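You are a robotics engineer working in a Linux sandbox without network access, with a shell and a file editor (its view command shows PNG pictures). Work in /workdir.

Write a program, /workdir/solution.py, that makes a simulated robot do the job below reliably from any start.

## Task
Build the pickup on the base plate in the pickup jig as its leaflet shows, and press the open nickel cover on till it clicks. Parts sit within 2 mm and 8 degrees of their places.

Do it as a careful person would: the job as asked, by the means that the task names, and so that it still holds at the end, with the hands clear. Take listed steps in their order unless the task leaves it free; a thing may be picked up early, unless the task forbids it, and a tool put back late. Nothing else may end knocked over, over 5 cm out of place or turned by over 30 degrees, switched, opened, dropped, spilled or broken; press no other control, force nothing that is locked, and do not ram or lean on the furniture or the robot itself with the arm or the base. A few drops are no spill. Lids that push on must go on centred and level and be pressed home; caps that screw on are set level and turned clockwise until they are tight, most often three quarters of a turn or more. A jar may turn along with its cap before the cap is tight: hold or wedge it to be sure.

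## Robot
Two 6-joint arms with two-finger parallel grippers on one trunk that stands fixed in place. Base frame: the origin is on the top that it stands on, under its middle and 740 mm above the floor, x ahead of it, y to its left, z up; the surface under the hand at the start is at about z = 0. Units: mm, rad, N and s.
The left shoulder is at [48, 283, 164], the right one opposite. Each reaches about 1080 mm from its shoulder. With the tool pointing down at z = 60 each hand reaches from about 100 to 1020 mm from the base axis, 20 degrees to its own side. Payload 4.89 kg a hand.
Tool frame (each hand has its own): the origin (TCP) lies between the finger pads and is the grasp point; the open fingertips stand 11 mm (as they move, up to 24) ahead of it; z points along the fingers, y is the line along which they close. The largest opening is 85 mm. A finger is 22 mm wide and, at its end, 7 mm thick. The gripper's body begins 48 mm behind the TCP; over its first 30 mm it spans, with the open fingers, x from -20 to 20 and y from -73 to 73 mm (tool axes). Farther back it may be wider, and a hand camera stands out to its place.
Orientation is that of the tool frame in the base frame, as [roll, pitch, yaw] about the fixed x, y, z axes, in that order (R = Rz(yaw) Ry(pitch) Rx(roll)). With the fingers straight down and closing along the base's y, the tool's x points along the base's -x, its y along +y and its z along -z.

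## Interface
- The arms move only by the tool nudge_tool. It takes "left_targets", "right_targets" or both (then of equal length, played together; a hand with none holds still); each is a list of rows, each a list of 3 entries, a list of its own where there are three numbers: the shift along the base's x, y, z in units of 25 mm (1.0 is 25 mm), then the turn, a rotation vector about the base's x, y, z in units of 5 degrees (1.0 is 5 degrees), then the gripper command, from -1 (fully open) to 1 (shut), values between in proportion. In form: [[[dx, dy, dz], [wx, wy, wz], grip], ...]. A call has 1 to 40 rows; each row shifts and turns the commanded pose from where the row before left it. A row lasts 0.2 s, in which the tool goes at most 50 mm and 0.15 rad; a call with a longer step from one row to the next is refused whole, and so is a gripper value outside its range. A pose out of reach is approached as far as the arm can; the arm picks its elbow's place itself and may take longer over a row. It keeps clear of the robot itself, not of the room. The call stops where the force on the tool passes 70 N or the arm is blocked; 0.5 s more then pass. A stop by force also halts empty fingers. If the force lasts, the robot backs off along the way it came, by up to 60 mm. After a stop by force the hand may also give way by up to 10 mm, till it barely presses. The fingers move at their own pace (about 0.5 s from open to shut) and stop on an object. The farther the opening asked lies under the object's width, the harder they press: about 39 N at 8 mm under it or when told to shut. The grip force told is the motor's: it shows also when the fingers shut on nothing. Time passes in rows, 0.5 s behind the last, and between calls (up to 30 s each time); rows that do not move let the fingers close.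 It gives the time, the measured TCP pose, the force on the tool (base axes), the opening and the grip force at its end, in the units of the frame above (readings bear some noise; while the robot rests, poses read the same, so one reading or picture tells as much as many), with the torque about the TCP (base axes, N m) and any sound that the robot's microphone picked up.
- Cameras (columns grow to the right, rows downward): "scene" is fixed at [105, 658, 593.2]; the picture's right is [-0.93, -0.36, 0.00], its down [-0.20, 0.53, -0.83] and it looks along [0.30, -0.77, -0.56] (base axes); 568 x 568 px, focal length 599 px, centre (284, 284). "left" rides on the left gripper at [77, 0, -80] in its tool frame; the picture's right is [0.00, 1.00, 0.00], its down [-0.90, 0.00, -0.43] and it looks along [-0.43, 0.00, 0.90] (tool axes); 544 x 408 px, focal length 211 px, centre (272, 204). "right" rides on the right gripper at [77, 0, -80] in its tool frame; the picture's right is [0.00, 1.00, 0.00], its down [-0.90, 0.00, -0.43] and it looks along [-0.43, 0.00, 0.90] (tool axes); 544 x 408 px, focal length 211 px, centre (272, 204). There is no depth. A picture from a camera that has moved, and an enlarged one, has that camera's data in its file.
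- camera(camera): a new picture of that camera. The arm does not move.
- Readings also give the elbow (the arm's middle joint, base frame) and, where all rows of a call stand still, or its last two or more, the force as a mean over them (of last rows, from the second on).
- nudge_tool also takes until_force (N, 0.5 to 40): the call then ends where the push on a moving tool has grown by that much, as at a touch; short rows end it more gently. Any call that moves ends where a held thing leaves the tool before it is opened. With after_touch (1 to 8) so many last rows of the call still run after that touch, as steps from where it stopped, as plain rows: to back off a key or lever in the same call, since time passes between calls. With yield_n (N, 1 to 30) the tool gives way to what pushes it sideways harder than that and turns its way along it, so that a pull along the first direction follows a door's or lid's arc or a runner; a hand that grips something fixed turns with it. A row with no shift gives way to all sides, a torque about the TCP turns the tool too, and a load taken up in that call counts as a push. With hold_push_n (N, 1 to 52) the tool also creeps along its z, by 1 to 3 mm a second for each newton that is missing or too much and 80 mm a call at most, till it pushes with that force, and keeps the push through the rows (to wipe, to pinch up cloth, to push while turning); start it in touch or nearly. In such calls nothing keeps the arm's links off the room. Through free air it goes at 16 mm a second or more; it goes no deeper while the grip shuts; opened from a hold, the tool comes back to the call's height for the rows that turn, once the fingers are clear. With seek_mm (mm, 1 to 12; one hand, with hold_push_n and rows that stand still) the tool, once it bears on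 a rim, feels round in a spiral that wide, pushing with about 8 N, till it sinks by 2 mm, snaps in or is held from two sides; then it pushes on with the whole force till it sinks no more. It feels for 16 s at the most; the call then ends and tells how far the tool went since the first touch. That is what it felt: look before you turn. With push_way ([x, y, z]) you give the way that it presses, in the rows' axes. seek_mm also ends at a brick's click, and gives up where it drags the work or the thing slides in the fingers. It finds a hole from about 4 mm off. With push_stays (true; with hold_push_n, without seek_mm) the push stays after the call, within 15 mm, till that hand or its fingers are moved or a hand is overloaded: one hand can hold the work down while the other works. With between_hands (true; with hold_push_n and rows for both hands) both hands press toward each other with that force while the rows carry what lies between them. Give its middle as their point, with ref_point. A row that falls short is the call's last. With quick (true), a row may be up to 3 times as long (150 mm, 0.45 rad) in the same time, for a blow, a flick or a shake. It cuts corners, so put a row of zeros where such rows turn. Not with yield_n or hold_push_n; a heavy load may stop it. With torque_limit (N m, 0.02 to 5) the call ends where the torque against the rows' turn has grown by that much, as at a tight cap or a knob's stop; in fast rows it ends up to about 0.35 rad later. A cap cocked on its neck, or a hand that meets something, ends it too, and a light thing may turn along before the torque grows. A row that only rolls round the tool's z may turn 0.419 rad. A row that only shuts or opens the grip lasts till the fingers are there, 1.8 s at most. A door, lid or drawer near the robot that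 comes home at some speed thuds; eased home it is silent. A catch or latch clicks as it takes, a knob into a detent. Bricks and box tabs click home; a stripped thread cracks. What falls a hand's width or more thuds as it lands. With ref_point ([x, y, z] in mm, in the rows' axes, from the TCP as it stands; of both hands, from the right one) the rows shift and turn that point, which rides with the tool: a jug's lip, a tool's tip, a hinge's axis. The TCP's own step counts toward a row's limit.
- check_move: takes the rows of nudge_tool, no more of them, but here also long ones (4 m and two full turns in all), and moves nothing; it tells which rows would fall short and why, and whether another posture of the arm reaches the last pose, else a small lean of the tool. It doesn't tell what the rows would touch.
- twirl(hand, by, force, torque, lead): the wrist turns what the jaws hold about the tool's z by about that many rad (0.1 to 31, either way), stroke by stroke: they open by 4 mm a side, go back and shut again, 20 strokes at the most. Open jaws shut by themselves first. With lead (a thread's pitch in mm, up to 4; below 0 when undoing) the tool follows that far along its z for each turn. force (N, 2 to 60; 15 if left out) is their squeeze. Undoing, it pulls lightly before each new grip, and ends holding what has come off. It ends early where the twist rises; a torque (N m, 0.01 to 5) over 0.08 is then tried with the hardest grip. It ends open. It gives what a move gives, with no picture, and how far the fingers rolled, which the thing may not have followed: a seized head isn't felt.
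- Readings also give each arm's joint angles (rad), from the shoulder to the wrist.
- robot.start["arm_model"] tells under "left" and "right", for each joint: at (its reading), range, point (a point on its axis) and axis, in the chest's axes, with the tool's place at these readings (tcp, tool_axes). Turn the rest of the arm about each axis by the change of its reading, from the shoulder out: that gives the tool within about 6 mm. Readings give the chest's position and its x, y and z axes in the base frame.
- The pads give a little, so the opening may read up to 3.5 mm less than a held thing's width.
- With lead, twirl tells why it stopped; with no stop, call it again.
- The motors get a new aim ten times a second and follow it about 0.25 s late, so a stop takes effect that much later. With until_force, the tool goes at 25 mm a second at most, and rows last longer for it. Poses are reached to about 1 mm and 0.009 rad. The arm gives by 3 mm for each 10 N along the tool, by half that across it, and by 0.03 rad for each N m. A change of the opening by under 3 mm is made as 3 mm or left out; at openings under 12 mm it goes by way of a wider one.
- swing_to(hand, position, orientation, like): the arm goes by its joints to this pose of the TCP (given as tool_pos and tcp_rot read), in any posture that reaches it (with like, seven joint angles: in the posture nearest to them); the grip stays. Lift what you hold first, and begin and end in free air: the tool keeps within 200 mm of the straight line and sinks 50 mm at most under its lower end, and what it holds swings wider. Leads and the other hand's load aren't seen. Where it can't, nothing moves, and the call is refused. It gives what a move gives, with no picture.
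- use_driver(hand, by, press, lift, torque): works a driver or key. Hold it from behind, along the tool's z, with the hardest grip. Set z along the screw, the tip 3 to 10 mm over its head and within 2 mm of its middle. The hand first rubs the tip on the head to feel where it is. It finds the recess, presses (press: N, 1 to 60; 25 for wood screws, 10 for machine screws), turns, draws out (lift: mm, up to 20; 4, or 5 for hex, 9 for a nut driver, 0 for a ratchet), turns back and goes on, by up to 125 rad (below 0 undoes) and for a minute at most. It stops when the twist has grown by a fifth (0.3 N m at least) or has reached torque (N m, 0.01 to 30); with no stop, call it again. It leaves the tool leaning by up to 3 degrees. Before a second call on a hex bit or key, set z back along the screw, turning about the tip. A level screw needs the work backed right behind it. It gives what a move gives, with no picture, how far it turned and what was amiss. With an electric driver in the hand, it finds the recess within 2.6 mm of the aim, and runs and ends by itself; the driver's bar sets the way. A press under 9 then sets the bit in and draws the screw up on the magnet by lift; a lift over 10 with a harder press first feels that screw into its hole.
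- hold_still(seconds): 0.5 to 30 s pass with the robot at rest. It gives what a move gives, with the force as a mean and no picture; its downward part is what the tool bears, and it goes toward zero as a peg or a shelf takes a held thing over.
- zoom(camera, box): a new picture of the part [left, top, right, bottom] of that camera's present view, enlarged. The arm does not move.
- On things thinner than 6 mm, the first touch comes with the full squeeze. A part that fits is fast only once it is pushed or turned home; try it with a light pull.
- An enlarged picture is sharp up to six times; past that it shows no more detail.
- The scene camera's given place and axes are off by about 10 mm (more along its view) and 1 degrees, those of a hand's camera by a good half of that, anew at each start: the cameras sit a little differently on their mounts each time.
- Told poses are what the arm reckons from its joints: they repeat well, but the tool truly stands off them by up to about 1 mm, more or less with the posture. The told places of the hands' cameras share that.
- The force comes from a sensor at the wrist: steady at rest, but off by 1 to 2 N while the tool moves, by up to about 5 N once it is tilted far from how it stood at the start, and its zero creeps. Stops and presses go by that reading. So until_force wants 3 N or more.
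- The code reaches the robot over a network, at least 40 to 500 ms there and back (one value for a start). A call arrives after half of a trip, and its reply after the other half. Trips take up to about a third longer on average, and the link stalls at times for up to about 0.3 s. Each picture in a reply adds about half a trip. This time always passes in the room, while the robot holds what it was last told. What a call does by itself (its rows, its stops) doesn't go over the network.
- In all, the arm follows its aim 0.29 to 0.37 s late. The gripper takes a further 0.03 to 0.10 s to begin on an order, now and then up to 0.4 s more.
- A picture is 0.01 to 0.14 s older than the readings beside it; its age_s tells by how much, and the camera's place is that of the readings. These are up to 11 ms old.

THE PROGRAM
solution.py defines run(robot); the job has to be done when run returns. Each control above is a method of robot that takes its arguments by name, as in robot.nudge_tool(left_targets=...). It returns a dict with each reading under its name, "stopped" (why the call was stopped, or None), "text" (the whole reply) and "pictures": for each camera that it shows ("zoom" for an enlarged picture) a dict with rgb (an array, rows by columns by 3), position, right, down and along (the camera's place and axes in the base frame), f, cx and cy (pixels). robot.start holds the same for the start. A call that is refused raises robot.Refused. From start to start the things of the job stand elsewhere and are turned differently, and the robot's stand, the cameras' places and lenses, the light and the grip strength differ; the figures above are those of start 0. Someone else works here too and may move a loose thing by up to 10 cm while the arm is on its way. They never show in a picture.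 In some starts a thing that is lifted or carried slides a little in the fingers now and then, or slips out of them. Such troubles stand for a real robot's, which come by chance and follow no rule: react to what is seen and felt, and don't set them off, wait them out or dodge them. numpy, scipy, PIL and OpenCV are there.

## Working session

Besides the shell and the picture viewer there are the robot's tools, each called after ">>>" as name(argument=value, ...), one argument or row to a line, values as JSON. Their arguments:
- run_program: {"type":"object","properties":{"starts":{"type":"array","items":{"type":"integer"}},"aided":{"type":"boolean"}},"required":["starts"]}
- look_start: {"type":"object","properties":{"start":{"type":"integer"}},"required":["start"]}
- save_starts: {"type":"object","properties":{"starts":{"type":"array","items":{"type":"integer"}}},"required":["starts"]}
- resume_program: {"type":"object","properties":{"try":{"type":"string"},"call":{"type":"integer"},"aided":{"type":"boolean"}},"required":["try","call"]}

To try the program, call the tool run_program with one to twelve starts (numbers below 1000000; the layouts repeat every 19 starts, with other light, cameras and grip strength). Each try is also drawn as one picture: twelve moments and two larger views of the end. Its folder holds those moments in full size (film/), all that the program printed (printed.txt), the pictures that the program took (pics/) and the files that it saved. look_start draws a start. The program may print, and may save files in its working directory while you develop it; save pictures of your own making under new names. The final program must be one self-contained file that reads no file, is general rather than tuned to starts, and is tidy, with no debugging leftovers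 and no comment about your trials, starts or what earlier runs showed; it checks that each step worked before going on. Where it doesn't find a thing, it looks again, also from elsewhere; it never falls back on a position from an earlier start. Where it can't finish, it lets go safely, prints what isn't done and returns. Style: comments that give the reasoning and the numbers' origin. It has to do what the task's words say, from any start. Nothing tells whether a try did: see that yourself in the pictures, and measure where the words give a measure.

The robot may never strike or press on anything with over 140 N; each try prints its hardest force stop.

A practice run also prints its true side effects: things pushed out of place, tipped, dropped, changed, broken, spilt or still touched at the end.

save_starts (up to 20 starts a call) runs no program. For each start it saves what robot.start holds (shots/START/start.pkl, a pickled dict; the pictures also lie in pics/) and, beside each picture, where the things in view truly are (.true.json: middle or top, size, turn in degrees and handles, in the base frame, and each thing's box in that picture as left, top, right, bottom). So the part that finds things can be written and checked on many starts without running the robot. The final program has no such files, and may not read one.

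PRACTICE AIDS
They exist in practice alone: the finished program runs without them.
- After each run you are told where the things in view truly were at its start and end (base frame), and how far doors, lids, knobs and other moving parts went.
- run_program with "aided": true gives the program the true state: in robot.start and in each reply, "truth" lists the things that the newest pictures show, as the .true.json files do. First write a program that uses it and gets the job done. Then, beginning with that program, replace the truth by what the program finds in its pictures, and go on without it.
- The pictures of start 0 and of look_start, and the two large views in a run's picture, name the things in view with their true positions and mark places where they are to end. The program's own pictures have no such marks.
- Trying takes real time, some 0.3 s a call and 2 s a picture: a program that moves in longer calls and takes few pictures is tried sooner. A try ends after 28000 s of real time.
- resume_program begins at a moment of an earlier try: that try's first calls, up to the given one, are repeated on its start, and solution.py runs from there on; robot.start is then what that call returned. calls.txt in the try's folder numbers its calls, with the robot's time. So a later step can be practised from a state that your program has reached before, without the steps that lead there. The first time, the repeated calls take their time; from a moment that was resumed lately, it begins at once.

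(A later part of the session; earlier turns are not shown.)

>>> run_program(
  starts=[100,101,102,103,104,105,106,107,108,109,110,111],
  aided=false,
)

```text
start 100: the program ran to its end; ended at 650 s after 504 calls; force stops 0; side effects: none; picture: runs/038_start100/film.png
truly, at the start (base frame, mm): bar magnet middle [315.0, 45.0, 16.0], turned -91.0 degrees; maple spacer middle [278.0, 50.0, 16.0], turned -90.0 degrees; maple spacer middle [354.0, 52.0, 16.0], turned -89.0 degrees; cream slug coil middle [191.0, -1.0, 6.0], turned -165.0 degrees; black screw coil middle [175.0, -70.0, 6.0], turned -73.0 degrees; pole slug middle [264.0, -137.0, 7.0], turned -144.0 degrees; pole slug middle [423.0, -10.0, 7.0], turned -131.0 degrees; pole slug middle [219.0, -41.0, 7.0], turned -66.0 degrees; pole slug middle [396.0, -320.0, 7.0], turned -172.0 degrees; pole slug middle [224.0, -78.0, 7.0], turned 74.0 degrees; pole slug middle [494.0, -139.0, 7.0], turned 163.0 degrees; open nickel cover middle [434.0, -197.0, 9.0], turned 46.0 degrees; pickup leaflet middle [623.0, 19.0, 133.0], turned -91.0 degrees; brass tuner washer middle [400.0, 240.0, 15.0], turned -90.0 degrees; pickup base plate middle [341.0, -113.0, 24.0], turned -90.0 degrees; brass tuner washer middle [400.0, 280.0, 15.0], turned -90.0 degrees
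truly, at the end (base frame, mm): bar magnet middle [336.0, -102.0, 28.0], turned 90.0 degrees; maple spacer middle [348.0, -101.0, 28.0], turned -90.0 degrees; maple spacer middle [322.0, -100.0, 28.0], turned -90.0 degrees; cream slug coil middle [326.0, -102.0, 35.0], turned -90.0 degrees; black screw coil middle [344.0, -102.0, 35.0], turned -90.0 degrees; pole slug middle [325.0, -76.0, 38.0], turned -143.0 degrees; pole slug middle [326.0, -86.0, 38.0], turned -135.0 degrees; pole slug middle [326.0, -117.0, 38.0], turned -70.0 degrees; pole slug middle [326.0, -96.0, 38.0], turned -158.0 degrees; pole slug middle [326.0, -126.0, 38.0], turned 76.0 degrees; pole slug middle [326.0, -107.0, 38.0], turned 170.0 degrees; open nickel cover middle [335.0, -101.0, 35.0], turned 90.0 degrees; pickup base plate middle [341.0, -114.0, 24.0], turned -90.0 degrees; pickup leaflet middle [623.0, 19.0, 133.0], turned -91.0 degrees; ukulele tuner middle [319.0, 218.0, 21.0], turned -90.0 degrees; cracked bridge middle [355.0, -450.0, 8.0], turned -90.0 degrees
 calls 504 t 650.0 retries 0

start 101: the program ran to its end; ended at 782 s after 534 calls; force stops 0; side effects: none; picture: runs/038_start101/film.png
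truly, at the start (base frame, mm): bar magnet middle [325.0, 153.0, 16.0], turned -90.0 degrees; maple spacer middle [284.0, 150.0, 16.0], turned -91.0 degrees; maple spacer middle [362.0, 150.0, 16.0], turned -90.0 degrees; cream slug coil middle [227.0, 54.0, 6.0], turned -55.0 degrees; black screw coil middle [450.0, -4.0, 6.0], turned 78.0 degrees; pole slug middle [475.0, 75.0, 7.0], turned 6.0 degrees; open nickel cover middle [416.0, -229.0, 9.0], turned 80.0 degrees; pickup leaflet middle [629.0, 0.0, 133.0], turned -90.0 degrees; cracked bridge middle [355.0, -350.0, 8.0], turned -90.0 degrees; brass thumb screw middle [320.0, -447.0, 62.0], turned -90.0 degrees; resonator leaflet middle [629.0, -600.0, 133.0], turned -90.0 degrees; brass tuner washer middle [400.0, 340.0, 15.0], turned -90.0 degrees; tuner leaflet middle [629.0, 610.0, 133.0], turned -90.0 degrees; brass tuner washer middle [400.0, 380.0, 15.0], turned -90.0 degrees; white bone nut middle [465.0, 475.0, 5.0], turned -90.0 degrees; brass tuner washer middle [400.0, 420.0, 15.0], turned -90.0 degrees
truly, at the end (base frame, mm): bar magnet middle [336.0, 1.0, 28.0], turned 90.0 degrees; maple spacer middle [348.0, 1.0, 28.0], turned -91.0 degrees; maple spacer middle [322.0, 1.0, 28.0], turned -90.0 degrees; cream slug coil middle [327.0, 1.0, 35.0], turned -90.0 degrees; black screw coil middle [345.0, 1.0, 35.0], turned 90.0 degrees; pole slug middle [327.0, 6.0, 38.0], turned 12.0 degrees; pole slug middle [326.0, -24.0, 38.0], turned -165.0 degrees; pole slug middle [327.0, 16.0, 38.0], turned 81.0 degrees; pole slug middle [327.0, -14.0, 38.0], turned -30.0 degrees; pole slug middle [326.0, -4.0, 38.0], turned -79.0 degrees; pole slug middle [327.0, 26.0, 38.0], turned 47.0 degrees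; open nickel cover middle [335.0, 1.0, 35.0], turned 91.0 degrees; pickup base plate middle [341.0, -12.0, 24.0], turned -90.0 degrees; pickup leaflet middle [629.0, 0.0, 133.0], turned -90.0 degrees; ukulele tuner middle [319.0, 318.0, 21.0], turned -90.0 degrees; tuner nut middle [250.0, 318.0, 3.0], turned -90.0 degrees
 calls 534 t 781.9 retries 0

start 102: the program ran to its end; ended at 643 s after 500 calls; force stops 0; side effects: none; picture: runs/038_start102/film.png
truly, at the start (base frame, mm): bar magnet middle [273.0, 99.0, 16.0], turned -81.0 degrees; maple spacer middle [228.0, 100.0, 16.0], turned -90.0 degrees; maple spacer middle [312.0, 100.0, 16.0], turned -90.0 degrees; black screw coil middle [398.0, -36.0, 6.0], turned -109.0 degrees; pole slug middle [384.0, -102.0, 7.0], turned -155.0 degrees; pole slug middle [377.0, -126.0, 7.0], turned 173.0 degrees; pole slug middle [440.0, -128.0, 7.0], turned -3.0 degrees; pole slug middle [415.0, -195.0, 7.0], turned -147.0 degrees; open nickel cover middle [160.0, 27.0, 9.0], turned 12.0 degrees; pickup leaflet middle [579.0, -50.0, 133.0], turned -90.0 degrees; resonator leaflet middle [579.0, -650.0, 133.0], turned -90.0 degrees; brass tuner washer middle [350.0, 290.0, 15.0], turned -90.0 degrees; pickup base plate middle [291.0, -63.0, 24.0], turned -90.0 degrees; brass tuner washer middle [350.0, 330.0, 15.0], turned -90.0 degrees
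truly, at the end (base frame, mm): bar magnet middle [286.0, -50.0, 28.0], turned -90.0 degrees; maple spacer middle [297.0, -50.0, 28.0], turned -91.0 degrees; maple spacer middle [273.0, -51.0, 28.0], turned -90.0 degrees; cream slug coil middle [276.0, -51.0, 35.0], turned 90.0 degrees; black screw coil middle [295.0, -51.0, 35.0], turned -90.0 degrees; pole slug middle [275.0, -26.0, 38.0], turned -157.0 degrees; pole slug middle [276.0, -67.0, 38.0], turned -167.0 degrees; pole slug middle [276.0, -76.0, 38.0], turned 145.0 degrees; pole slug middle [276.0, -36.0, 38.0], turned 7.0 degrees; pole slug middle [276.0, -56.0, 38.0], turned -4.0 degrees; pole slug middle [276.0, -47.0, 38.0], turned -140.0 degrees; open nickel cover middle [285.0, -51.0, 35.0], turned 90.0 degrees; pickup base plate middle [291.0, -64.0, 24.0], turned -90.0 degrees; pickup leaflet middle [579.0, -50.0, 133.0], turned -90.0 degrees; ukulele tuner middle [269.0, 268.0, 21.0], turned -90.0 degrees; tuner nut middle [200.0, 268.0, 3.0], turned -90.0 degrees
 calls 500 t 643.3 retries 1

start 103: the program ran to its end; ended at 1051 s after 641 calls; force stops 0; side effects: none; picture: runs/038_start103/film.png
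truly, at the start (base frame, mm): bar magnet middle [307.0, 52.0, 16.0], turned -90.0 degrees; maple spacer middle [278.0, 50.0, 16.0], turned -90.0 degrees; maple spacer middle [362.0, 50.0, 16.0], turned -90.0 degrees; cream slug coil middle [460.0, -30.0, 6.0], turned 147.0 degrees; black screw coil middle [473.0, -241.0, 6.0], turned -133.0 degrees; pole slug middle [373.0, 2.0, 6.0], turned -61.0 degrees; pole slug middle [402.0, 13.0, 7.0], turned 135.0 degrees; open nickel cover middle [446.0, -112.0, 9.0], turned 67.0 degrees; pickup leaflet middle [629.0, -100.0, 133.0], turned -90.0 degrees; brass tuner washer middle [400.0, 240.0, 15.0], turned -90.0 degrees; cracked bridge middle [355.0, -450.0, 8.0], turned -90.0 degrees; brass tuner washer middle [400.0, 280.0, 15.0], turned -90.0 degrees; brass tuner washer middle [400.0, 320.0, 15.0], turned -90.0 degrees; ukulele tuner middle [319.0, 218.0, 21.0], turned -90.0 degrees; resonator leaflet middle [629.0, -700.0, 133.0], turned -90.0 degrees; white bone nut middle [465.0, 375.0, 5.0], turned -90.0 degrees
truly, at the end (base frame, mm): bar magnet middle [336.0, -101.0, 28.0], turned -90.0 degrees; maple spacer middle [348.0, -101.0, 28.0], turned -90.0 degrees; maple spacer middle [322.0, -102.0, 28.0], turned -90.0 degrees; cream slug coil middle [326.0, -101.0, 35.0], turned 90.0 degrees; black screw coil middle [345.0, -101.0, 35.0], turned -90.0 degrees; pole slug middle [326.0, -86.0, 38.0], turned 116.0 degrees; pole slug middle [326.0, -116.0, 38.0], turned 105.0 degrees; pole slug middle [326.0, -76.0, 38.0], turned 29.0 degrees; pole slug middle [326.0, -106.0, 38.0], turned 49.0 degrees; pole slug middle [326.0, -96.0, 38.0], turned 120.0 degrees; pole slug middle [326.0, -126.0, 38.0], turned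 70.0 degrees; open nickel cover middle [335.0, -101.0, 35.0], turned 90.0 degrees; pickup base plate middle [341.0, -114.0, 24.0], turned -90.0 degrees; pickup leaflet middle [629.0, -100.0, 133.0], turned -90.0 degrees; ukulele tuner middle [319.0, 218.0, 21.0], turned -90.0 degrees; cracked bridge middle [355.0, -450.0, 8.0], turned -90.0 degrees
 calls 641 t 1050.8 retries 0

start 104: the program ran to its end; ended at 752 s after 502 calls; force stops 0; side effects: none; picture: runs/038_start104/film.png
truly, at the start (base frame, mm): bar magnet middle [270.0, 200.0, 16.0], turned -90.0 degrees; maple spacer middle [228.0, 200.0, 16.0], turned -90.0 degrees; maple spacer middle [312.0, 200.0, 16.0], turned -90.0 degrees; cream slug coil middle [97.0, 78.0, 6.0], turned 132.0 degrees; black screw coil middle [392.0, 205.0, 6.0], turned 176.0 degrees; pole slug middle [370.0, 104.0, 7.0], turned 176.0 degrees; pole slug middle [449.0, 222.0, 7.0], turned -137.0 degrees; open nickel cover middle [293.0, 310.0, 9.0], turned -8.0 degrees; pickup leaflet middle [579.0, 50.0, 133.0], turned -90.0 degrees; tuner leaflet middle [579.0, 660.0, 133.0], turned -90.0 degrees; white bone nut middle [415.0, 525.0, 5.0], turned -90.0 degrees; pickup base plate middle [291.0, 37.0, 24.0], turned -90.0 degrees
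truly, at the end (base frame, mm): bar magnet middle [286.0, 51.0, 28.0], turned -89.0 degrees; maple spacer middle [299.0, 52.0, 28.0], turned -89.0 degrees; maple spacer middle [274.0, 51.0, 28.0], turned -90.0 degrees; cream slug coil middle [277.0, 52.0, 35.0], turned 90.0 degrees; black screw coil middle [295.0, 52.0, 35.0], turned 90.0 degrees; pole slug middle [277.0, 47.0, 38.0], turned -135.0 degrees; pole slug middle [277.0, 37.0, 38.0], turned 177.0 degrees; pole slug middle [277.0, 26.0, 38.0], turned -114.0 degrees; pole slug middle [276.0, 56.0, 38.0], turned -137.0 degrees; pole slug middle [276.0, 76.0, 38.0], turned 161.0 degrees; pole slug middle [277.0, 66.0, 38.0], turned -158.0 degrees; open nickel cover middle [286.0, 51.0, 35.0], turned -90.0 degrees; pickup base plate middle [291.0, 38.0, 24.0], turned -90.0 degrees; pickup leaflet middle [579.0, 50.0, 133.0], turned -90.0 degrees; ukulele tuner middle [269.0, 368.0, 21.0], turned -90.0 degrees; tuner nut middle [200.0, 368.0, 3.0], turned -90.0 degrees
 calls 502 t 751.8 retries 0

start 105: the program ran to its end; ended at 971 s after 626 calls; force stops 0; side effects: none; picture: runs/038_start105/film.png
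truly, at the start (base frame, mm): bar magnet middle [307.0, 144.0, 16.0], turned -84.0 degrees; maple spacer middle [278.0, 150.0, 16.0], turned -90.0 degrees; maple spacer middle [362.0, 150.0, 16.0], turned -90.0 degrees; cream slug coil middle [251.0, 2.0, 6.0], turned 109.0 degrees; black screw coil middle [460.0, 198.0, 6.0], turned 129.0 degrees; pole slug middle [430.0, -20.0, 7.0], turned -137.0 degrees; pole slug middle [489.0, -116.0, 7.0], turned 123.0 degrees; pole slug middle [431.0, 96.0, 7.0], turned 16.0 degrees; open nickel cover middle [170.0, -212.0, 9.0], turned -35.0 degrees; pickup leaflet middle [613.0, -21.0, 133.0], turned -90.0 degrees; brass tuner washer middle [400.0, 340.0, 15.0], turned -90.0 degrees; brass tuner washer middle [400.0, 380.0, 15.0], turned -90.0 degrees; pickup base plate middle [341.0, -13.0, 24.0], turned -90.0 degrees; cracked bridge middle [355.0, -350.0, 8.0], turned -90.0 degrees; brass tuner washer middle [400.0, 420.0, 15.0], turned -90.0 degrees; white bone nut middle [465.0, 475.0, 5.0], turned -90.0 degrees
truly, at the end (base frame, mm): bar magnet middle [335.0, -1.0, 28.0], turned 89.0 degrees; maple spacer middle [349.0, -1.0, 28.0], turned -90.0 degrees; maple spacer middle [323.0, -1.0, 28.0], turned -90.0 degrees; cream slug coil middle [326.0, 0.0, 35.0], turned 90.0 degrees; black screw coil middle [345.0, -1.0, 35.0], turned 90.0 degrees; pole slug middle [326.0, 15.0, 38.0], turned -154.0 degrees; pole slug middle [326.0, 25.0, 38.0], turned 100.0 degrees; pole slug middle [326.0, -5.0, 38.0], turned -137.0 degrees; pole slug middle [326.0, -16.0, 38.0], turned 122.0 degrees; pole slug middle [326.0, -26.0, 38.0], turned 91.0 degrees; pole slug middle [326.0, 4.0, 38.0], turned 15.0 degrees; open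 nickel cover middle [336.0, -1.0, 35.0], turned -90.0 degrees; pickup base plate middle [341.0, -14.0, 24.0], turned -90.0 degrees; pickup leaflet middle [613.0, -21.0, 133.0], turned -90.0 degrees; ukulele tuner middle [319.0, 318.0, 21.0], turned -90.0 degrees; tuner nut middle [250.0, 318.0, 3.0], turned -90.0 degrees
 calls 626 t 970.8 retries 4

start 106: the program ran to its end; ended at 799 s after 511 calls; force stops 0; side effects: none; picture: runs/038_start106/film.png
truly, at the start (base frame, mm): bar magnet middle [313.0, 156.0, 16.0], turned -87.0 degrees; maple spacer middle [278.0, 150.0, 16.0], turned -90.0 degrees; maple spacer middle [362.0, 150.0, 16.0], turned -90.0 degrees; cream slug coil middle [503.0, 2.0, 6.0], turned 92.0 degrees; black screw coil middle [214.0, -184.0, 6.0], turned -157.0 degrees; pole slug middle [445.0, -75.0, 7.0], turned -87.0 degrees; pole slug middle [405.0, -69.0, 7.0], turned -49.0 degrees; open nickel cover middle [234.0, 20.0, 9.0], turned 80.0 degrees; pickup leaflet middle [629.0, 0.0, 133.0], turned -90.0 degrees; resonator leaflet middle [629.0, -600.0, 133.0], turned -90.0 degrees; cracked bridge middle [355.0, -350.0, 8.0], turned -90.0 degrees; brass thumb screw middle [320.0, -447.0, 62.0], turned -90.0 degrees; brass tuner washer middle [400.0, 340.0, 15.0], turned -90.0 degrees; brass tuner washer middle [400.0, 380.0, 15.0], turned -90.0 degrees; cover plate middle [320.0, -520.0, 66.0], turned -90.0 degrees; new bridge middle [320.0, -520.0, 58.0], turned -90.0 degrees
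truly, at the end (base frame, mm): bar magnet middle [335.0, -1.0, 28.0], turned -91.0 degrees; maple spacer middle [348.0, -1.0, 28.0], turned -89.0 degrees; maple spacer middle [323.0, -1.0, 28.0], turned -90.0 degrees; cream slug coil middle [326.0, -1.0, 35.0], turned 90.0 degrees; black screw coil middle [345.0, -1.0, 35.0], turned -90.0 degrees; pole slug middle [327.0, 4.0, 38.0], turned 75.0 degrees; pole slug middle [327.0, -27.0, 38.0], turned 75.0 degrees; pole slug middle [326.0, -6.0, 38.0], turned -73.0 degrees; pole slug middle [326.0, 24.0, 38.0], turned -20.0 degrees; pole slug middle [326.0, 13.0, 38.0], turned 125.0 degrees; pole slug middle [327.0, -16.0, 38.0], turned -37.0 degrees; open nickel cover middle [335.0, -1.0, 35.0], turned 90.0 degrees; pickup base plate middle [341.0, -14.0, 24.0], turned -90.0 degrees; pickup leaflet middle [629.0, 0.0, 133.0], turned -90.0 degrees; ukulele tuner middle [319.0, 318.0, 21.0], turned -90.0 degrees; tuner nut middle [250.0, 318.0, 3.0], turned -90.0 degrees
 calls 511 t 799.1 retries 0

start 107: the program ran to its end; ended at 836 s after 512 calls; force stops 0; side effects: none; picture: runs/038_start107/film.png
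truly, at the start (base frame, mm): bar magnet middle [312.0, 141.0, 16.0], turned -90.0 degrees; maple spacer middle [278.0, 150.0, 16.0], turned -90.0 degrees; maple spacer middle [341.0, 150.0, 16.0], turned -88.0 degrees; cream slug coil middle [230.0, 173.0, 6.0], turned 78.0 degrees; black screw coil middle [184.0, 65.0, 6.0], turned 148.0 degrees; pole slug middle [414.0, 32.0, 7.0], turned 62.0 degrees; open nickel cover middle [447.0, 182.0, 9.0], turned 115.0 degrees; cracked bridge middle [355.0, -350.0, 8.0], turned -90.0 degrees; brass thumb screw middle [320.0, -447.0, 62.0], turned -90.0 degrees; brass tuner washer middle [400.0, 340.0, 15.0], turned -90.0 degrees; brass tuner washer middle [400.0, 380.0, 15.0], turned -90.0 degrees; pickup leaflet middle [629.0, 0.0, 133.0], turned -90.0 degrees; resonator leaflet middle [629.0, -600.0, 133.0], turned -90.0 degrees; brass tuner washer middle [400.0, 420.0, 15.0], turned -90.0 degrees; cover plate middle [320.0, -520.0, 66.0], turned -90.0 degrees; ukulele tuner middle [319.0, 318.0, 21.0], turned -90.0 degrees
truly, at the end (base frame, mm): bar magnet middle [336.0, -1.0, 28.0], turned -90.0 degrees; maple spacer middle [322.0, -1.0, 28.0], turned 91.0 degrees; maple spacer middle [350.0, -1.0, 28.0], turned -90.0 degrees; cream slug coil middle [327.0, -1.0, 35.0], turned 90.0 degrees; black screw coil middle [345.0, -1.0, 35.0], turned 90.0 degrees; pole slug middle [326.0, 24.0, 38.0], turned -28.0 degrees; pole slug middle [327.0, 14.0, 38.0], turned -14.0 degrees; pole slug middle [326.0, -6.0, 38.0], turned 63.0 degrees; pole slug middle [326.0, -16.0, 38.0], turned 7.0 degrees; pole slug middle [326.0, -26.0, 38.0], turned 97.0 degrees; pole slug middle [326.0, 4.0, 38.0], turned -141.0 degrees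; open nickel cover middle [335.0, -1.0, 35.0], turned 90.0 degrees; pickup base plate middle [341.0, -14.0, 24.0], turned -90.0 degrees; pickup leaflet middle [629.0, 0.0, 133.0], turned -90.0 degrees; ukulele tuner middle [319.0, 318.0, 21.0], turned -90.0 degrees; tuner nut middle [250.0, 318.0, 3.0], turned -90.0 degrees
 calls 512 t 836.2 retries 0

start 108: the program ran to its end; ended at 907 s after 547 calls; force stops 0; side effects: none; picture: runs/038_start108/film.png
truly, at the start (base frame, mm): bar magnet middle [310.0, 43.0, 16.0], turned -94.0 degrees; maple spacer middle [278.0, 50.0, 16.0], turned -90.0 degrees; maple spacer middle [362.0, 50.0, 16.0], turned -90.0 degrees; cream slug coil middle [440.0, -26.0, 6.0], turned -123.0 degrees; black screw coil middle [199.0, -197.0, 6.0], turned 85.0 degrees; pole slug middle [429.0, 97.0, 7.0], turned -114.0 degrees; pole slug middle [493.0, 53.0, 7.0], turned -53.0 degrees; open nickel cover middle [436.0, -266.0, 9.0], turned 98.0 degrees; pickup leaflet middle [629.0, -100.0, 133.0], turned -90.0 degrees; tuner leaflet middle [629.0, 510.0, 133.0], turned -90.0 degrees; white bone nut middle [465.0, 375.0, 5.0], turned -90.0 degrees; brass tuner washer middle [400.0, 320.0, 15.0], turned -90.0 degrees; brass tuner washer middle [400.0, 280.0, 15.0], turned -90.0 degrees; brass tuner washer middle [400.0, 360.0, 15.0], turned -90.0 degrees; brass tuner washer middle [400.0, 240.0, 15.0], turned -90.0 degrees; ukulele tuner middle [319.0, 318.0, 21.0], turned -90.0 degrees
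truly, at the end (base frame, mm): bar magnet middle [336.0, -100.0, 28.0], turned 90.0 degrees; maple spacer middle [348.0, -101.0, 28.0], turned -90.0 degrees; maple spacer middle [323.0, -101.0, 28.0], turned -89.0 degrees; cream slug coil middle [326.0, -101.0, 35.0], turned -90.0 degrees; black screw coil middle [344.0, -101.0, 35.0], turned 90.0 degrees; pole slug middle [326.0, -116.0, 38.0], turned -179.0 degrees; pole slug middle [326.0, -106.0, 38.0], turned -113.0 degrees; pole slug middle [326.0, -96.0, 38.0], turned 98.0 degrees; pole slug middle [326.0, -126.0, 38.0], turned 43.0 degrees; pole slug middle [326.0, -76.0, 38.0], turned -49.0 degrees; pole slug middle [326.0, -86.0, 38.0], turned 11.0 degrees; open nickel cover middle [335.0, -101.0, 35.0], turned 90.0 degrees; pickup base plate middle [341.0, -114.0, 24.0], turned -90.0 degrees; pickup leaflet middle [629.0, -100.0, 133.0], turned -90.0 degrees; ukulele tuner middle [319.0, 218.0, 21.0], turned -90.0 degrees; tuner nut middle [250.0, 218.0, 3.0], turned -90.0 degrees
 calls 547 t 907.2 retries 0

start 109: the program ran to its end; ended at 1045 s after 614 calls; force stops 0; side effects: none; picture: runs/038_start109/film.png
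truly, at the start (base frame, mm): bar magnet middle [313.0, 152.0, 16.0], turned -79.0 degrees; maple spacer middle [278.0, 150.0, 16.0], turned -90.0 degrees; maple spacer middle [362.0, 150.0, 16.0], turned -90.0 degrees; cream slug coil middle [251.0, -110.0, 6.0], turned 62.0 degrees; black screw coil middle [185.0, 97.0, 6.0], turned -173.0 degrees; pole slug middle [403.0, -213.0, 7.0], turned -160.0 degrees; open nickel cover middle [473.0, -242.0, 9.0], turned -76.0 degrees; pickup leaflet middle [613.0, 88.0, 133.0], turned -85.0 degrees; brass thumb screw middle [320.0, -447.0, 62.0], turned -90.0 degrees; cracked bridge middle [355.0, -350.0, 8.0], turned -90.0 degrees; pickup base plate middle [341.0, -13.0, 24.0], turned -90.0 degrees; cover plate middle [320.0, -520.0, 66.0], turned -90.0 degrees; new bridge middle [320.0, -520.0, 58.0], turned -90.0 degrees; brass tuner washer middle [400.0, 340.0, 15.0], turned -90.0 degrees; resonator leaflet middle [629.0, -600.0, 133.0], turned -90.0 degrees; brass thumb screw middle [320.0, -593.0, 62.0], turned -90.0 degrees
truly, at the end (base frame, mm): bar magnet middle [334.0, 1.0, 28.0], turned 90.0 degrees; maple spacer middle [345.0, 0.0, 28.0], turned -90.0 degrees; maple spacer middle [320.0, 1.0, 28.0], turned -90.0 degrees; cream slug coil middle [325.0, 1.0, 35.0], turned 90.0 degrees; black screw coil middle [343.0, 1.0, 35.0], turned -90.0 degrees; pole slug middle [325.0, -14.0, 38.0], turned 135.0 degrees; pole slug middle [325.0, 26.0, 38.0], turned -105.0 degrees; pole slug middle [325.0, 6.0, 38.0], turned 77.0 degrees; pole slug middle [325.0, -24.0, 38.0], turned 110.0 degrees; pole slug middle [325.0, -4.0, 38.0], turned -141.0 degrees; pole slug middle [325.0, 16.0, 38.0], turned 16.0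 degrees; open nickel cover middle [335.0, 1.0, 35.0], turned -90.0 degrees; pickup base plate middle [340.0, -12.0, 24.0], turned -90.0 degrees; pickup leaflet middle [613.0, 88.0, 133.0], turned -85.0 degrees; ukulele tuner middle [319.0, 318.0, 21.0], turned -90.0 degrees; tuner nut middle [250.0, 318.0, 3.0], turned -90.0 degrees
 calls 614 t 1045.1 retries 3

start 110: the program ran to its end; ended at 980 s after 590 calls; force stops 0; side effects: none; picture: runs/038_start110/film.png
truly, at the start (base frame, mm): bar magnet middle [322.0, 155.0, 16.0], turned -90.0 degrees; maple spacer middle [278.0, 150.0, 16.0], turned -90.0 degrees; maple spacer middle [362.0, 150.0, 16.0], turned -90.0 degrees; cream slug coil middle [405.0, 27.0, 6.0], turned -83.0 degrees; black screw coil middle [328.0, -263.0, 6.0], turned 146.0 degrees; pole slug middle [390.0, -80.0, 7.0], turned 90.0 degrees; pole slug middle [259.0, -114.0, 7.0], turned -82.0 degrees; pole slug middle [269.0, -76.0, 7.0], turned -82.0 degrees; pole slug middle [391.0, -154.0, 7.0], turned 27.0 degrees; pole slug middle [275.0, 34.0, 7.0], turned 26.0 degrees; pole slug middle [233.0, 62.0, 7.0], turned 19.0 degrees; open nickel cover middle [449.0, -63.0, 9.0], turned 41.0 degrees; pickup leaflet middle [624.0, -86.0, 133.0], turned -91.0 degrees; brass tuner washer middle [400.0, 340.0, 15.0], turned -90.0 degrees; brass tuner washer middle [400.0, 380.0, 15.0], turned -90.0 degrees; brass tuner washer middle [400.0, 420.0, 15.0], turned -90.0 degrees
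truly, at the end (base frame, mm): bar magnet middle [336.0, 0.0, 28.0], turned -89.0 degrees; maple spacer middle [322.0, 0.0, 28.0], turned 89.0 degrees; maple spacer middle [348.0, 0.0, 28.0], turned -89.0 degrees; cream slug coil middle [327.0, -1.0, 35.0], turned -90.0 degrees; black screw coil middle [344.0, -1.0, 35.0], turned 90.0 degrees; pole slug middle [326.0, -6.0, 38.0], turned 90.0 degrees; pole slug middle [327.0, 14.0, 38.0], turned -75.0 degrees; pole slug middle [326.0, 24.0, 38.0], turned -99.0 degrees; pole slug middle [326.0, 4.0, 38.0], turned 27.0 degrees; pole slug middle [327.0, -26.0, 38.0], turned -163.0 degrees; pole slug middle [326.0, -16.0, 38.0], turned -13.0 degrees; open nickel cover middle [335.0, 0.0, 35.0], turned 90.0 degrees; pickup base plate middle [341.0, -13.0, 24.0], turned -90.0 degrees; pickup leaflet middle [624.0, -86.0, 133.0], turned -91.0 degrees; ukulele tuner middle [319.0, 318.0, 21.0], turned -90.0 degrees; tuner nut middle [250.0, 318.0, 3.0], turned -90.0 degrees
 calls 590 t 979.6 retries 0

start 111: the program ran to its end; ended at 741 s after 550 calls; force stops 0; side effects: none; picture: runs/038_start111/film.png
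truly, at the start (base frame, mm): bar magnet middle [322.0, 155.0, 16.0], turned -86.0 degrees; maple spacer middle [278.0, 150.0, 16.0], turned -90.0 degrees; maple spacer middle [362.0, 150.0, 16.0], turned -90.0 degrees; cream slug coil middle [233.0, 83.0, 6.0], turned 91.0 degrees; black screw coil middle [216.0, -101.0, 6.0], turned 44.0 degrees; pole slug middle [461.0, 109.0, 7.0], turned -17.0 degrees; pole slug middle [439.0, 172.0, 7.0], turned 179.0 degrees; open nickel cover middle [438.0, 58.0, 9.0], turned 171.0 degrees; tuner leaflet middle [629.0, 610.0, 133.0], turned -90.0 degrees; pickup leaflet middle [629.0, 0.0, 133.0], turned -90.0 degrees; white bone nut middle [465.0, 475.0, 5.0], turned -90.0 degrees; brass tuner washer middle [400.0, 460.0, 15.0], turned -90.0 degrees; brass tuner washer middle [400.0, 420.0, 15.0], turned -90.0 degrees; brass tuner washer middle [400.0, 380.0, 15.0], turned -90.0 degrees; brass tuner washer middle [400.0, 340.0, 15.0], turned -90.0 degrees; ukulele neck middle [445.0, 712.0, 11.0], turned -90.0 degrees
truly, at the end (base frame, mm): bar magnet middle [335.0, 0.0, 28.0], turned -90.0 degrees; maple spacer middle [348.0, -1.0, 28.0], turned -90.0 degrees; maple spacer middle [323.0, -1.0, 28.0], turned -90.0 degrees; cream slug coil middle [326.0, -1.0, 35.0], turned 90.0 degrees; black screw coil middle [344.0, -1.0, 35.0], turned 90.0 degrees; pole slug middle [326.0, 15.0, 38.0], turned -17.0 degrees; pole slug middle [326.0, -15.0, 38.0], turned 164.0 degrees; pole slug middle [326.0, -6.0, 38.0], turned 8.0 degrees; pole slug middle [326.0, -26.0, 38.0], turned -110.0 degrees; pole slug middle [326.0, 24.0, 38.0], turned 75.0 degrees; pole slug middle [326.0, 4.0, 38.0], turned -142.0 degrees; open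 nickel cover middle [335.0, -1.0, 35.0], turned 90.0 degrees; pickup base plate middle [341.0, -14.0, 24.0], turned -90.0 degrees; pickup leaflet middle [629.0, 0.0, 133.0], turned -90.0 degrees; ukulele tuner middle [319.0, 318.0, 21.0], turned -90.0 degrees; tuner nut middle [250.0, 318.0, 3.0], turned -90.0 degrees
 calls 550 t 741.1 retries 4
```

```bash
cd /workdir; python dev/sm.py 038 1500; for d in runs/038*; do echo -n "$d snaps: "; grep -c "!! snap" $d/log.txt; done
```

```text
038_start100:  || creamcoil(-9,0): 223 insertF; || : 504 END t=650  ;
038_start101:  || magnet: 78 check_holdF; 78 park; 89 seatedF; || : 534 END t=781  ;
038_start102:  || blackcoil(9,0): 178 X put 'part slipped out of fingers'); 183 seatedF; || : 500 END t=643  ;
038_start103:  || slug(15): 376 turn tumbled slug P(373.5 1.9 6.9 y-2.4 t44.3; 417 seatedF; 423 turn tumbled slug P(177.4 -99.5 3.1 y11.5 t0.0; 444 seatedF; || slug(25): 496 turn tumbled slug P(310.8 -21.4 3.1 y-2.9 t0.0; 537 seatedF; 547 turn tumbled slug P(176.5 -97.9 3.1 y11.8 t0.0; 568 seatedF; || : 641 END t=1050  ;
038_start104:  || : 502 END t=751  ;
038_start105:  || magnet: 84 insertF; 93 insertF; 103 insertF; 105 X put 'part slipped out of fingers'); 110 seatedF; 127 park; 139 seatedF; || slug(-15): 372 X put 'part slipped out of fingers'); 377 seatedF; || slug(5): 456 X grasp 'part slipped out of fingers'); 462 seatedF; || : 626 END t=970  ;
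038_start106:  || : 511 END t=799  ;
038_start107:  || spacer(-12.6,0): 112 check_holdF; 112 park; 123 seatedF; || : 512 END t=836  ;
038_start108:  || spacer(12.6,0): 155 seatedF; 176 park; 188 seatedF; || : 547 END t=907  ;
038_start109:  || magnet: 75 X put 'part slipped out of fingers'); 80 seatedF; || blackcoil(9,0): 195 X grasp 'black coil is no longer there'); 195 X take 'black coil is no longer there'); 201 seatedF; || cover: 529 insertF; 538 insertF; 548 insertF; 557 insertF; 558 park; 570 seatedF; || : 614 END t=1045  ;
038_start110:  || magnet: 91 seatedF; 108 park; 120 seatedF; || cover: 533 check_holdF; 533 park; 544 seatedF; || : 590 END t=979  ;
038_start111:  || slug(-25): 257 X grasp 'part slipped out of fingers'); 263 seatedF; || cover: 501 X grasp 'cover is no longer there'); 501 X take 'cover is no longer there'); 507 seatedF; || : 550 END t=741  ;
runs/038_start100 snaps: 1
runs/038_start101 snaps: 1
runs/038_start102 snaps: 1
runs/038_start103 snaps: 1
runs/038_start104 snaps: 1
runs/038_start105 snaps: 1
runs/038_start106 snaps: 1
runs/038_start107 snaps: 1
runs/038_start108 snaps: 1
runs/038_start109 snaps: 1
runs/038_start110 snaps: 1
runs/038_start111 snaps: 1
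```

```bash
cd /workdir; cat dev/lg.sh; sh dev/lg.sh 038_start107 125 230 | cut -c1-200 | head -90
```

```text
#!/bin/sh
# lg.sh run from to [grep -v pattern]
awk -v a=$2 -v b=$3 '$1>=a && $1<=b' /workdir/runs/$1/log.txt | sed 's/  */ /g; s/candidates \[\([a-z ]*\) \[.*\] -> /cand \1 /; s/ \[[-0-9. ]*\]\] *\[P/ P/g; s/ t0\.0//g; s/-> None at/@/; s/\(\.[0-9]\)[0-9]\([] ]\)/\1\2/g' | grep -v "> inspect\|> release\|inspect ->\|grasp -> True\|take -> True\|> take\|put -> True\|check_hold.*True${4:+\\|$4}" | cut -c1-${W:-190}
 125 cand spacer [[P(230.1 -27.9 5.0 y-52.0 s0.93) [235.8 -16.0 357.8]]]
 129 confirm [spacer P(230.1 -27.9 5.0 y-52.0 s0.93) [235.8 -16.0 357.8]] -> [spacer P(230.2 -28.0 5.0 y-52.8 s1.00) V127 True] m0.9 P(230.2 -28.0 4.5 y-52.8 t0.5 s1.00)
 130 > grasp [G(0,0,-10) P(230.2 -28.0 5.0 y-52.8 s1.00)] t=231
 133 open_to [63.0] @ [223.9 -20.1 95.5] F [0.3 0.0 -0.4] w 62.6 q 0.0 
 134 match spacer d[1.2 0.6 0.0] s0.9 fit P(231.4 -27.3 5.0 y-53.0 s1.00)
 135 lower [[225.3 -19.3 33.9]] -> 0.0 at [225.0 -20.7 34.0] F [-0.1 -0.1 -0.1] w 62.6 q 0.0 
 136 match spacer d[0.3 0.0 0.0] s0.9 fit P(231.6 -27.4 5.0 y-53.0 s0.93)
 138 lower [[225.6 -19.4 20.5]] -> -0.3 at [225.7 -19.4 20.2] F [0.0 -0.1 -0.2] w 62.6 q 0.0 
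 139 open_to [49.5] @ [225.5 -19.3 20.9] F [0.0 0.6 2.8] w 54.1 q 17.2 
 140 take -> G(0,0,-10)
 140 > put [spacer(-12.6, 0)] t=251
 144 match spacer d[0.0 0.6 0.0] s0.9 fit P(351.5 0.5 78.4 y-0.7 t0.4 s0.88)
 146 match spacer d[0.0 0.3 0.0] s0.9 fit P(351.5 0.5 58.3 y-0.3 t0.5 s0.90)
 147 match plate d[0.0 -0.3 0.0] s0.8 fit P(334.7 0.0 27.0 y-0.0 s0.93)
 152 line_up [spacer(-12.6, 0)] @ [311.4 0.5 59.6] F [-0.4 -0.1 -0.4] w 54.1 q 17.4 
 153 lower [[311.5 0.3 44.5] 6 0.7] -> 2.0 at [311.4 0.3 46.6] F [-0.5 0.3 5.1] w 54.1 q 17.8 
 153 insert [spacer 47.0] -> True
 154 open_to [59.6] @ [311.4 0.3 46.7] F [0.1 -0.2 0.0] w 60.5 q 0.1 
 159 match plate d[0.0 0.3 0.0] s0.8 fit P(334.8 0.4 27.0 y-0.2 s0.91)
 159 match spacer d[-0.9 0.3 0.0] s0.9 fit P(321.4 0.7 31.0 y0.7 s0.97)
 159 seated [spacer(-12.6, 0) V159] -> True
 159 > attempt [spacer(12.6, 0)] t=280
 163 confirm [spacer P(340.5 150.3 19.0 y-0.0 s0.90) [324.9 145.7 358.1]] -> [spacer P(340.6 150.1 19.0 y1.6 s1.00) V161 True] m0.9 P(340.6 150.1 18.9 y1.7 t0.5 s1.00)
 164 > grasp [G(0,0,10) P(340.6 150.1 19.0 y1.6 s1.00)] t=285
 167 open_to [63.0] @ [350.1 150.0 95.5] F [-0.3 -0.2 -0.2] w 63.2 q 0.1 
 168 match spacer d[0.0 0.0 0.0] s0.9 fit P(340.5 150.1 19.0 y1.6 s1.00)
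 169 lower [[350.5 150.4 47.9]] -> 0.4 at [350.7 150.2 48.4] F [-0.5 -0.1 0.1] w 63.2 q 0.1 
 170 match spacer d[0.3 -0.3 0.0] s0.9 fit P(340.6 149.7 19.0 y1.6 s1.00)
 172 lower [[350.6 150.0 34.5]] -> -0.0 at [351.0 150.1 34.5] F [-0.5 0.1 -0.1] w 63.2 q 0.2 
 173 open_to [49.5] @ [351.1 150.1 34.5] F [-0.4 -0.2 -0.4] w 54.1 q 17.1 
 174 take -> G(0,0,10)
 174 > put [spacer(12.6, 0)] t=303
 178 match spacer d[-0.6 0.3 0.0] s0.7 fit P(376.4 0.1 78.7 y-0.1 t0.4 s0.84)
 180 match spacer d[0.6 0.3 0.0] s0.8 fit P(377.9 -0.0 57.6 y-0.2 t0.2 s0.82)
 181 match plate d[0.0 0.0 0.0] s0.8 fit P(335.0 0.5 27.0 y-0.2 s0.93)
 186 line_up [spacer(12.6, 0)] @ [358.3 0.2 59.7] F [-0.4 0.1 -0.2] w 54.1 q 17.0 
 187 lower [[358.2 0.2 44.1] 6 0.7] -> 3.2 at [358.7 0.2 47.4] F [-0.5 0.5 0.7] w 54.1 q 17.1 STOP
 187 insert [spacer 46.6] -> True
 188 open_to [59.6] @ [358.7 0.2 47.3] F [-0.6 0.1 0.1] w 60.5 q 0.1 
 193 match plate d[-0.3 -0.3 0.0] s0.8 fit P(334.6 0.3 27.0 y-0.2 s0.93)
 193 match spacer d[1.2 0.3 0.0] s0.9 fit P(348.5 0.6 31.0 y-0.0 s0.92)
 193 seated [spacer(12.6, 0) V193] -> True
 193 > attempt [black coil(9, 0)] t=331
 193 cand black coil [[P(228.5 173.3 12.0 y-12.0 s0.94) P(183.5 65.3 12.0 y60.0 s0.80) [233.2 1.5 357.6]]]
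 197 confirm [black coil P(228.5 173.3 12.0 y-12.0 s0.94) [233.7 146.1 358.3]] -> None m0.9 P(228.8 173.6 11.1 y-12.4 t3.2 s0.68)
 201 confirm [black coil P(183.5 65.3 12.0 y60.0 s0.80) [233.2 1.5 357.6]] -> [black coil P(183.6 65.5 12.0 y58.0 s0.92) V199 True] m0.9 P(183.6 65.5 11.9 y58.0 t0.3 s0.88)
 202 > grasp [G(0,0,0) P(183.6 65.5 12.0 y58.0 s0.92)] t=354
 205 open_to [77.0] @ [183.3 65.5 94.7] F [0.0 -0.4 -0.5] w 77.2 q 0.0 
 206 match black coil d[0.0 -1.8 0.0] s0.9 fit P(183.7 63.6 12.0 y58.1 s0.99)
 207 lower [[183.7 63.6 37.6]] -> -0.0 at [183.8 64.1 37.6] F [0.1 -0.1 -0.3] w 77.2 q 0.1 
 208 match black coil d[0.0 -0.3 0.0] s0.9 fit P(183.7 63.5 12.0 y58.2 s0.96)
 210 lower [[183.7 63.5 19.8]] -> 0.1 at [183.5 63.6 20.0] F [-0.1 -0.2 -0.6] w 77.2 q 0.0 
 211 open_to [58.0] @ [183.5 63.6 20.2] F [-0.7 -0.2 -0.2] w 67.7 q 28.6 
 212 take -> G(0,0,0)
 212 > put [black coil(9, 0)] t=375
 216 match black coil d[0.9 0.3 0.0] s0.8 fit P(375.0 0.3 86.8 y0.2 t0.4 s0.90)
 217 match plate d[0.0 0.0 0.0] s0.8 fit P(334.7 0.3 27.0 y-0.2 s0.89)
 217 match magnet d[0.0 0.0 0.0] s0.9 fit P(334.6 0.2 31.0 y-1.4 s0.63)
 217 seated [magnet(0, 0) V217 0.5] -> True
 217 match spacer d[-0.6 0.3 0.0] s0.9 fit P(321.3 0.7 31.0 y0.8 s0.77)
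 217 seated [spacer(-12.6, 0) V217 0.5] -> True
 217 match spacer d[1.2 0.3 0.0] s0.9 fit P(348.5 0.6 31.0 y-0.3 s0.98)
 217 seated [spacer(12.6, 0) V217 0.5] -> True
 219 match black coil d[0.6 0.0 0.0] s0.8 fit P(374.3 0.5 65.1 y-0.3 t0.5 s0.93)
 220 match plate d[0.3 0.3 0.0] s0.8 fit P(335.0 0.5 27.0 y-0.2 s0.84)
 225 line_up [black coil(9, 0)] @ [342.7 0.4 59.4] F [0.0 0.0 -0.9] w 67.7 q 28.9 
 226 lower [[342.8 0.3 47.6] 8 0.7] -> 2.1 at [343.4 0.1 49.8] F [0.1 0.3 4.8] w 67.7 q 28.6 
 226 insert [black coil 50.1] -> True
 227 open_to [75.7] @ [343.5 -0.0 50.0] F [0.4 -0.1 0.0] w 76.5 q 0.1 
```

```bash
cd /workdir; sh dev/lg.sh 038_start105 60 140 | cut -c1-200 | head -80
```

```text
 63 confirm [magnet P(306.1 143.4 4.6 y8.0 s0.84) [320.7 136.0 360.9]] -> [magnet P(307.4 143.4 18.6 y6.1 s0.83) V61 True] m0.9 P(307.3 143.3 18.2 y6.5 t2.0 s0.93)
 64 > grasp [G(-90,0,0) P(307.4 143.4 18.6 y6.1 s0.83)] t=102
 67 open_to [21.5] @ [307.9 143.8 95.6] F [-0.3 -0.4 0.1] w 20.4 q 0.1 
 68 match magnet d[0.9 0.0 0.0] s0.9 fit P(308.3 143.4 18.6 y6.1 s0.98)
 69 lower [[308.3 143.4 51.6]] -> -0.2 at [309.3 143.4 51.4] F [-0.1 -0.5 0.5] w 20.4 q 0.1 
 70 match magnet d[0.0 0.0 0.0] s0.9 fit P(308.2 143.4 18.6 y6.1 s1.00)
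 72 lower [[308.2 143.4 38.2]] -> 0.0 at [308.1 143.9 38.3] F [-0.7 0.0 2.4] w 20.4 q 0.2 
 73 open_to [8.0] @ [308.3 143.7 38.6] F [-0.6 0.5 3.6] w 12.4 q 23.9 
 74 take -> G(-90,0,0)
 74 > put [magnet(0, 0)] t=122
 78 match magnet d[1.2 0.9 0.0] s0.6 fit P(336.3 -59.2 74.3 y-0.4 t0.6 s0.62)
 80 match magnet d[-1.2 0.3 0.0] s0.6 fit P(334.9 -59.4 49.6 y-1.1 t0.9 s0.55)
 81 match plate d[0.3 0.3 0.0] s0.7 fit P(335.7 -0.6 26.6 y-0.3 s0.82)
 83 line_up [magnet(0, 0)] @ [335.6 -1.8 55.1] F [-0.1 0.2 -0.1] w 12.4 q 24.4 
 84 lower [[335.5 -1.9 48.0] 6 0.7] -> 6.3 at [335.8 -1.9 54.4] F [0.1 0.8 0.9] w 12.4 q 22.5 STOP
 84 insert [magnet 50.5] -> False
 87 match magnet d[0.0 0.0 0.0] s0.7 fit P(337.1 -60.4 50.3 y0.0 t0.9 s0.62)
 88 match plate d[-0.3 0.3 0.0] s0.6 fit P(335.7 -0.8 26.6 y-0.4 s0.74)
 92 line_up [magnet(0, 0)] @ [336.0 -1.5 55.5] F [0.3 -0.1 -0.3] w 12.4 q 23.6 
 93 lower [[335.6 -1.8 48.0] 6 0.7] -> 5.6 at [335.9 -1.6 53.7] F [0.0 0.3 0.6] w 12.4 q 23.6 STOP
 93 insert [magnet 50.5] -> False
 96 match magnet d[-0.3 -0.3 0.0] s0.7 fit P(336.6 -61.1 50.1 y-0.6 t1.3 s0.59)
 97 match plate d[0.0 0.3 0.0] s0.6 fit P(335.9 -1.0 26.6 y-0.3 s0.78)
 102 line_up [magnet(0, 0)] @ [336.9 -2.1 55.3] F [-0.3 -0.1 0.0] w 12.4 q 23.6 
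 103 lower [[336.5 -2.1 47.9] 6 0.7] -> 6.3 at [336.9 -2.1 54.3] F [-0.2 0.2 1.4] w 12.4 q 23.6 STOP
 103 insert [magnet 50.4] -> False
 105 !! None stopped in row 6 (left hand): the held thing left the tool; the commanded pose is now the measured one
 105 X put Lost('the part slipped out of the fingers')
 106 open_to [16.0] @ [336.2 -62.2 69.4] F [0.1 -0.2 0.1] w 16.0 q 0.1 
 110 match plate d[-0.3 0.3 0.0] s0.8 fit P(335.7 -0.7 26.6 y-0.1 s0.91)
 110 match magnet d[1.2 -0.6 0.0] s0.22
 110 seated [magnet(0, 0) V110] -> False
 110 > attempt [magnet(0, 0)] t=174
 112 cand magnet [[P(326.2 -75.2 4.6 y-52.0 s0.70) P(366.2 28.8 18.6 y-0.0 s0.66) P(347.2 -5.2 34.6 y-0.0 s0.66) P(308.2 -32.2 34.6 y-0.0 s0.65) [333.9 -62.5 363.0]]]
 116 confirm [magnet P(326.2 -75.2 4.6 y-52.0 s0.70) [333.9 -62.5 363.0]] -> [magnet P(326.7 -73.9 14.9 y-52.1 t16.0 s0.64) V114 False] m0.7 P(326.7 -73.9 14.9 y-52.1 t16.0 s0.64)
 117 > grasp [G(90,0,0) P(326.7 -73.9 14.9 y-52.1 t16.0 s0.64)] t=182
 120 open_to [21.5] @ [327.3 -74.2 94.9] F [0.2 -0.1 -0.1] w 22.0 q 0.1 
 121 match magnet d[-0.3 -0.9 0.0] s0.8 fit P(326.4 -75.1 14.9 y-52.1 t16.0 s0.54)
 122 lower [[326.4 -75.1 47.9]] -> 0.3 at [327.1 -75.0 48.3] F [0.4 0.0 0.3] w 22.0 q 0.1 
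 123 match magnet d[0.0 0.3 0.0] s0.8 fit P(326.3 -74.8 14.9 y-52.2 t16.0 s0.45)
 125 lower [[326.3 -74.8 32.5]] -> 1.7 at [326.8 -75.2 34.3] F [-0.8 0.0 3.1] w 22.0 q 0.0 
 126 open_to [8.0] @ [326.8 -75.1 34.5] F [-0.6 0.6 3.2] w 13.2 q 23.3 
 127 take -> G(90,0,0)
 127 > park [0] t=201
 127 free_spots [0] -> [[[425.7 -110.7 0.6] -43.5] [[425.7 -120.7 0.6] -44.1] [[425.7 -130.7 0.6] -44.8] [[425.7 -140.7 0.6] -45.4] [[425.7 -150.7 0.6] -46.0] [[425.7 -160.7 0.6] -46.6] [[43
 128 > set_down [[425.7 -110.7 0.6] R(y-43.5)] t=201
 132 lower [[425.7 -110.7 44.6]] -> -1.0 at [425.7 -111.5 43.6] F [0.0 0.2 0.1] w 13.2 q 22.9 
 133 lower [[425.7 -110.7 22.6] 3.0 0.8] -> 7.6 at [426.0 -111.8 30.3] F [0.5 -0.1 0.2] w 12.8 q 22.3 STOP
 134 open_to [20.8] @ [426.0 -111.8 30.3] F [0.2 0.0 0.1] w 20.8 q 0.1 
 139 match plate d[0.0 -0.3 0.0] s0.8 fit P(335.6 -1.0 26.6 y-0.1 s0.95)
 139 match magnet d[0.6 -0.6 0.0] s0.22
 139 seated [magnet(0, 0) V139] -> False
 139 > attempt [magnet(0, 0)] t=222
```

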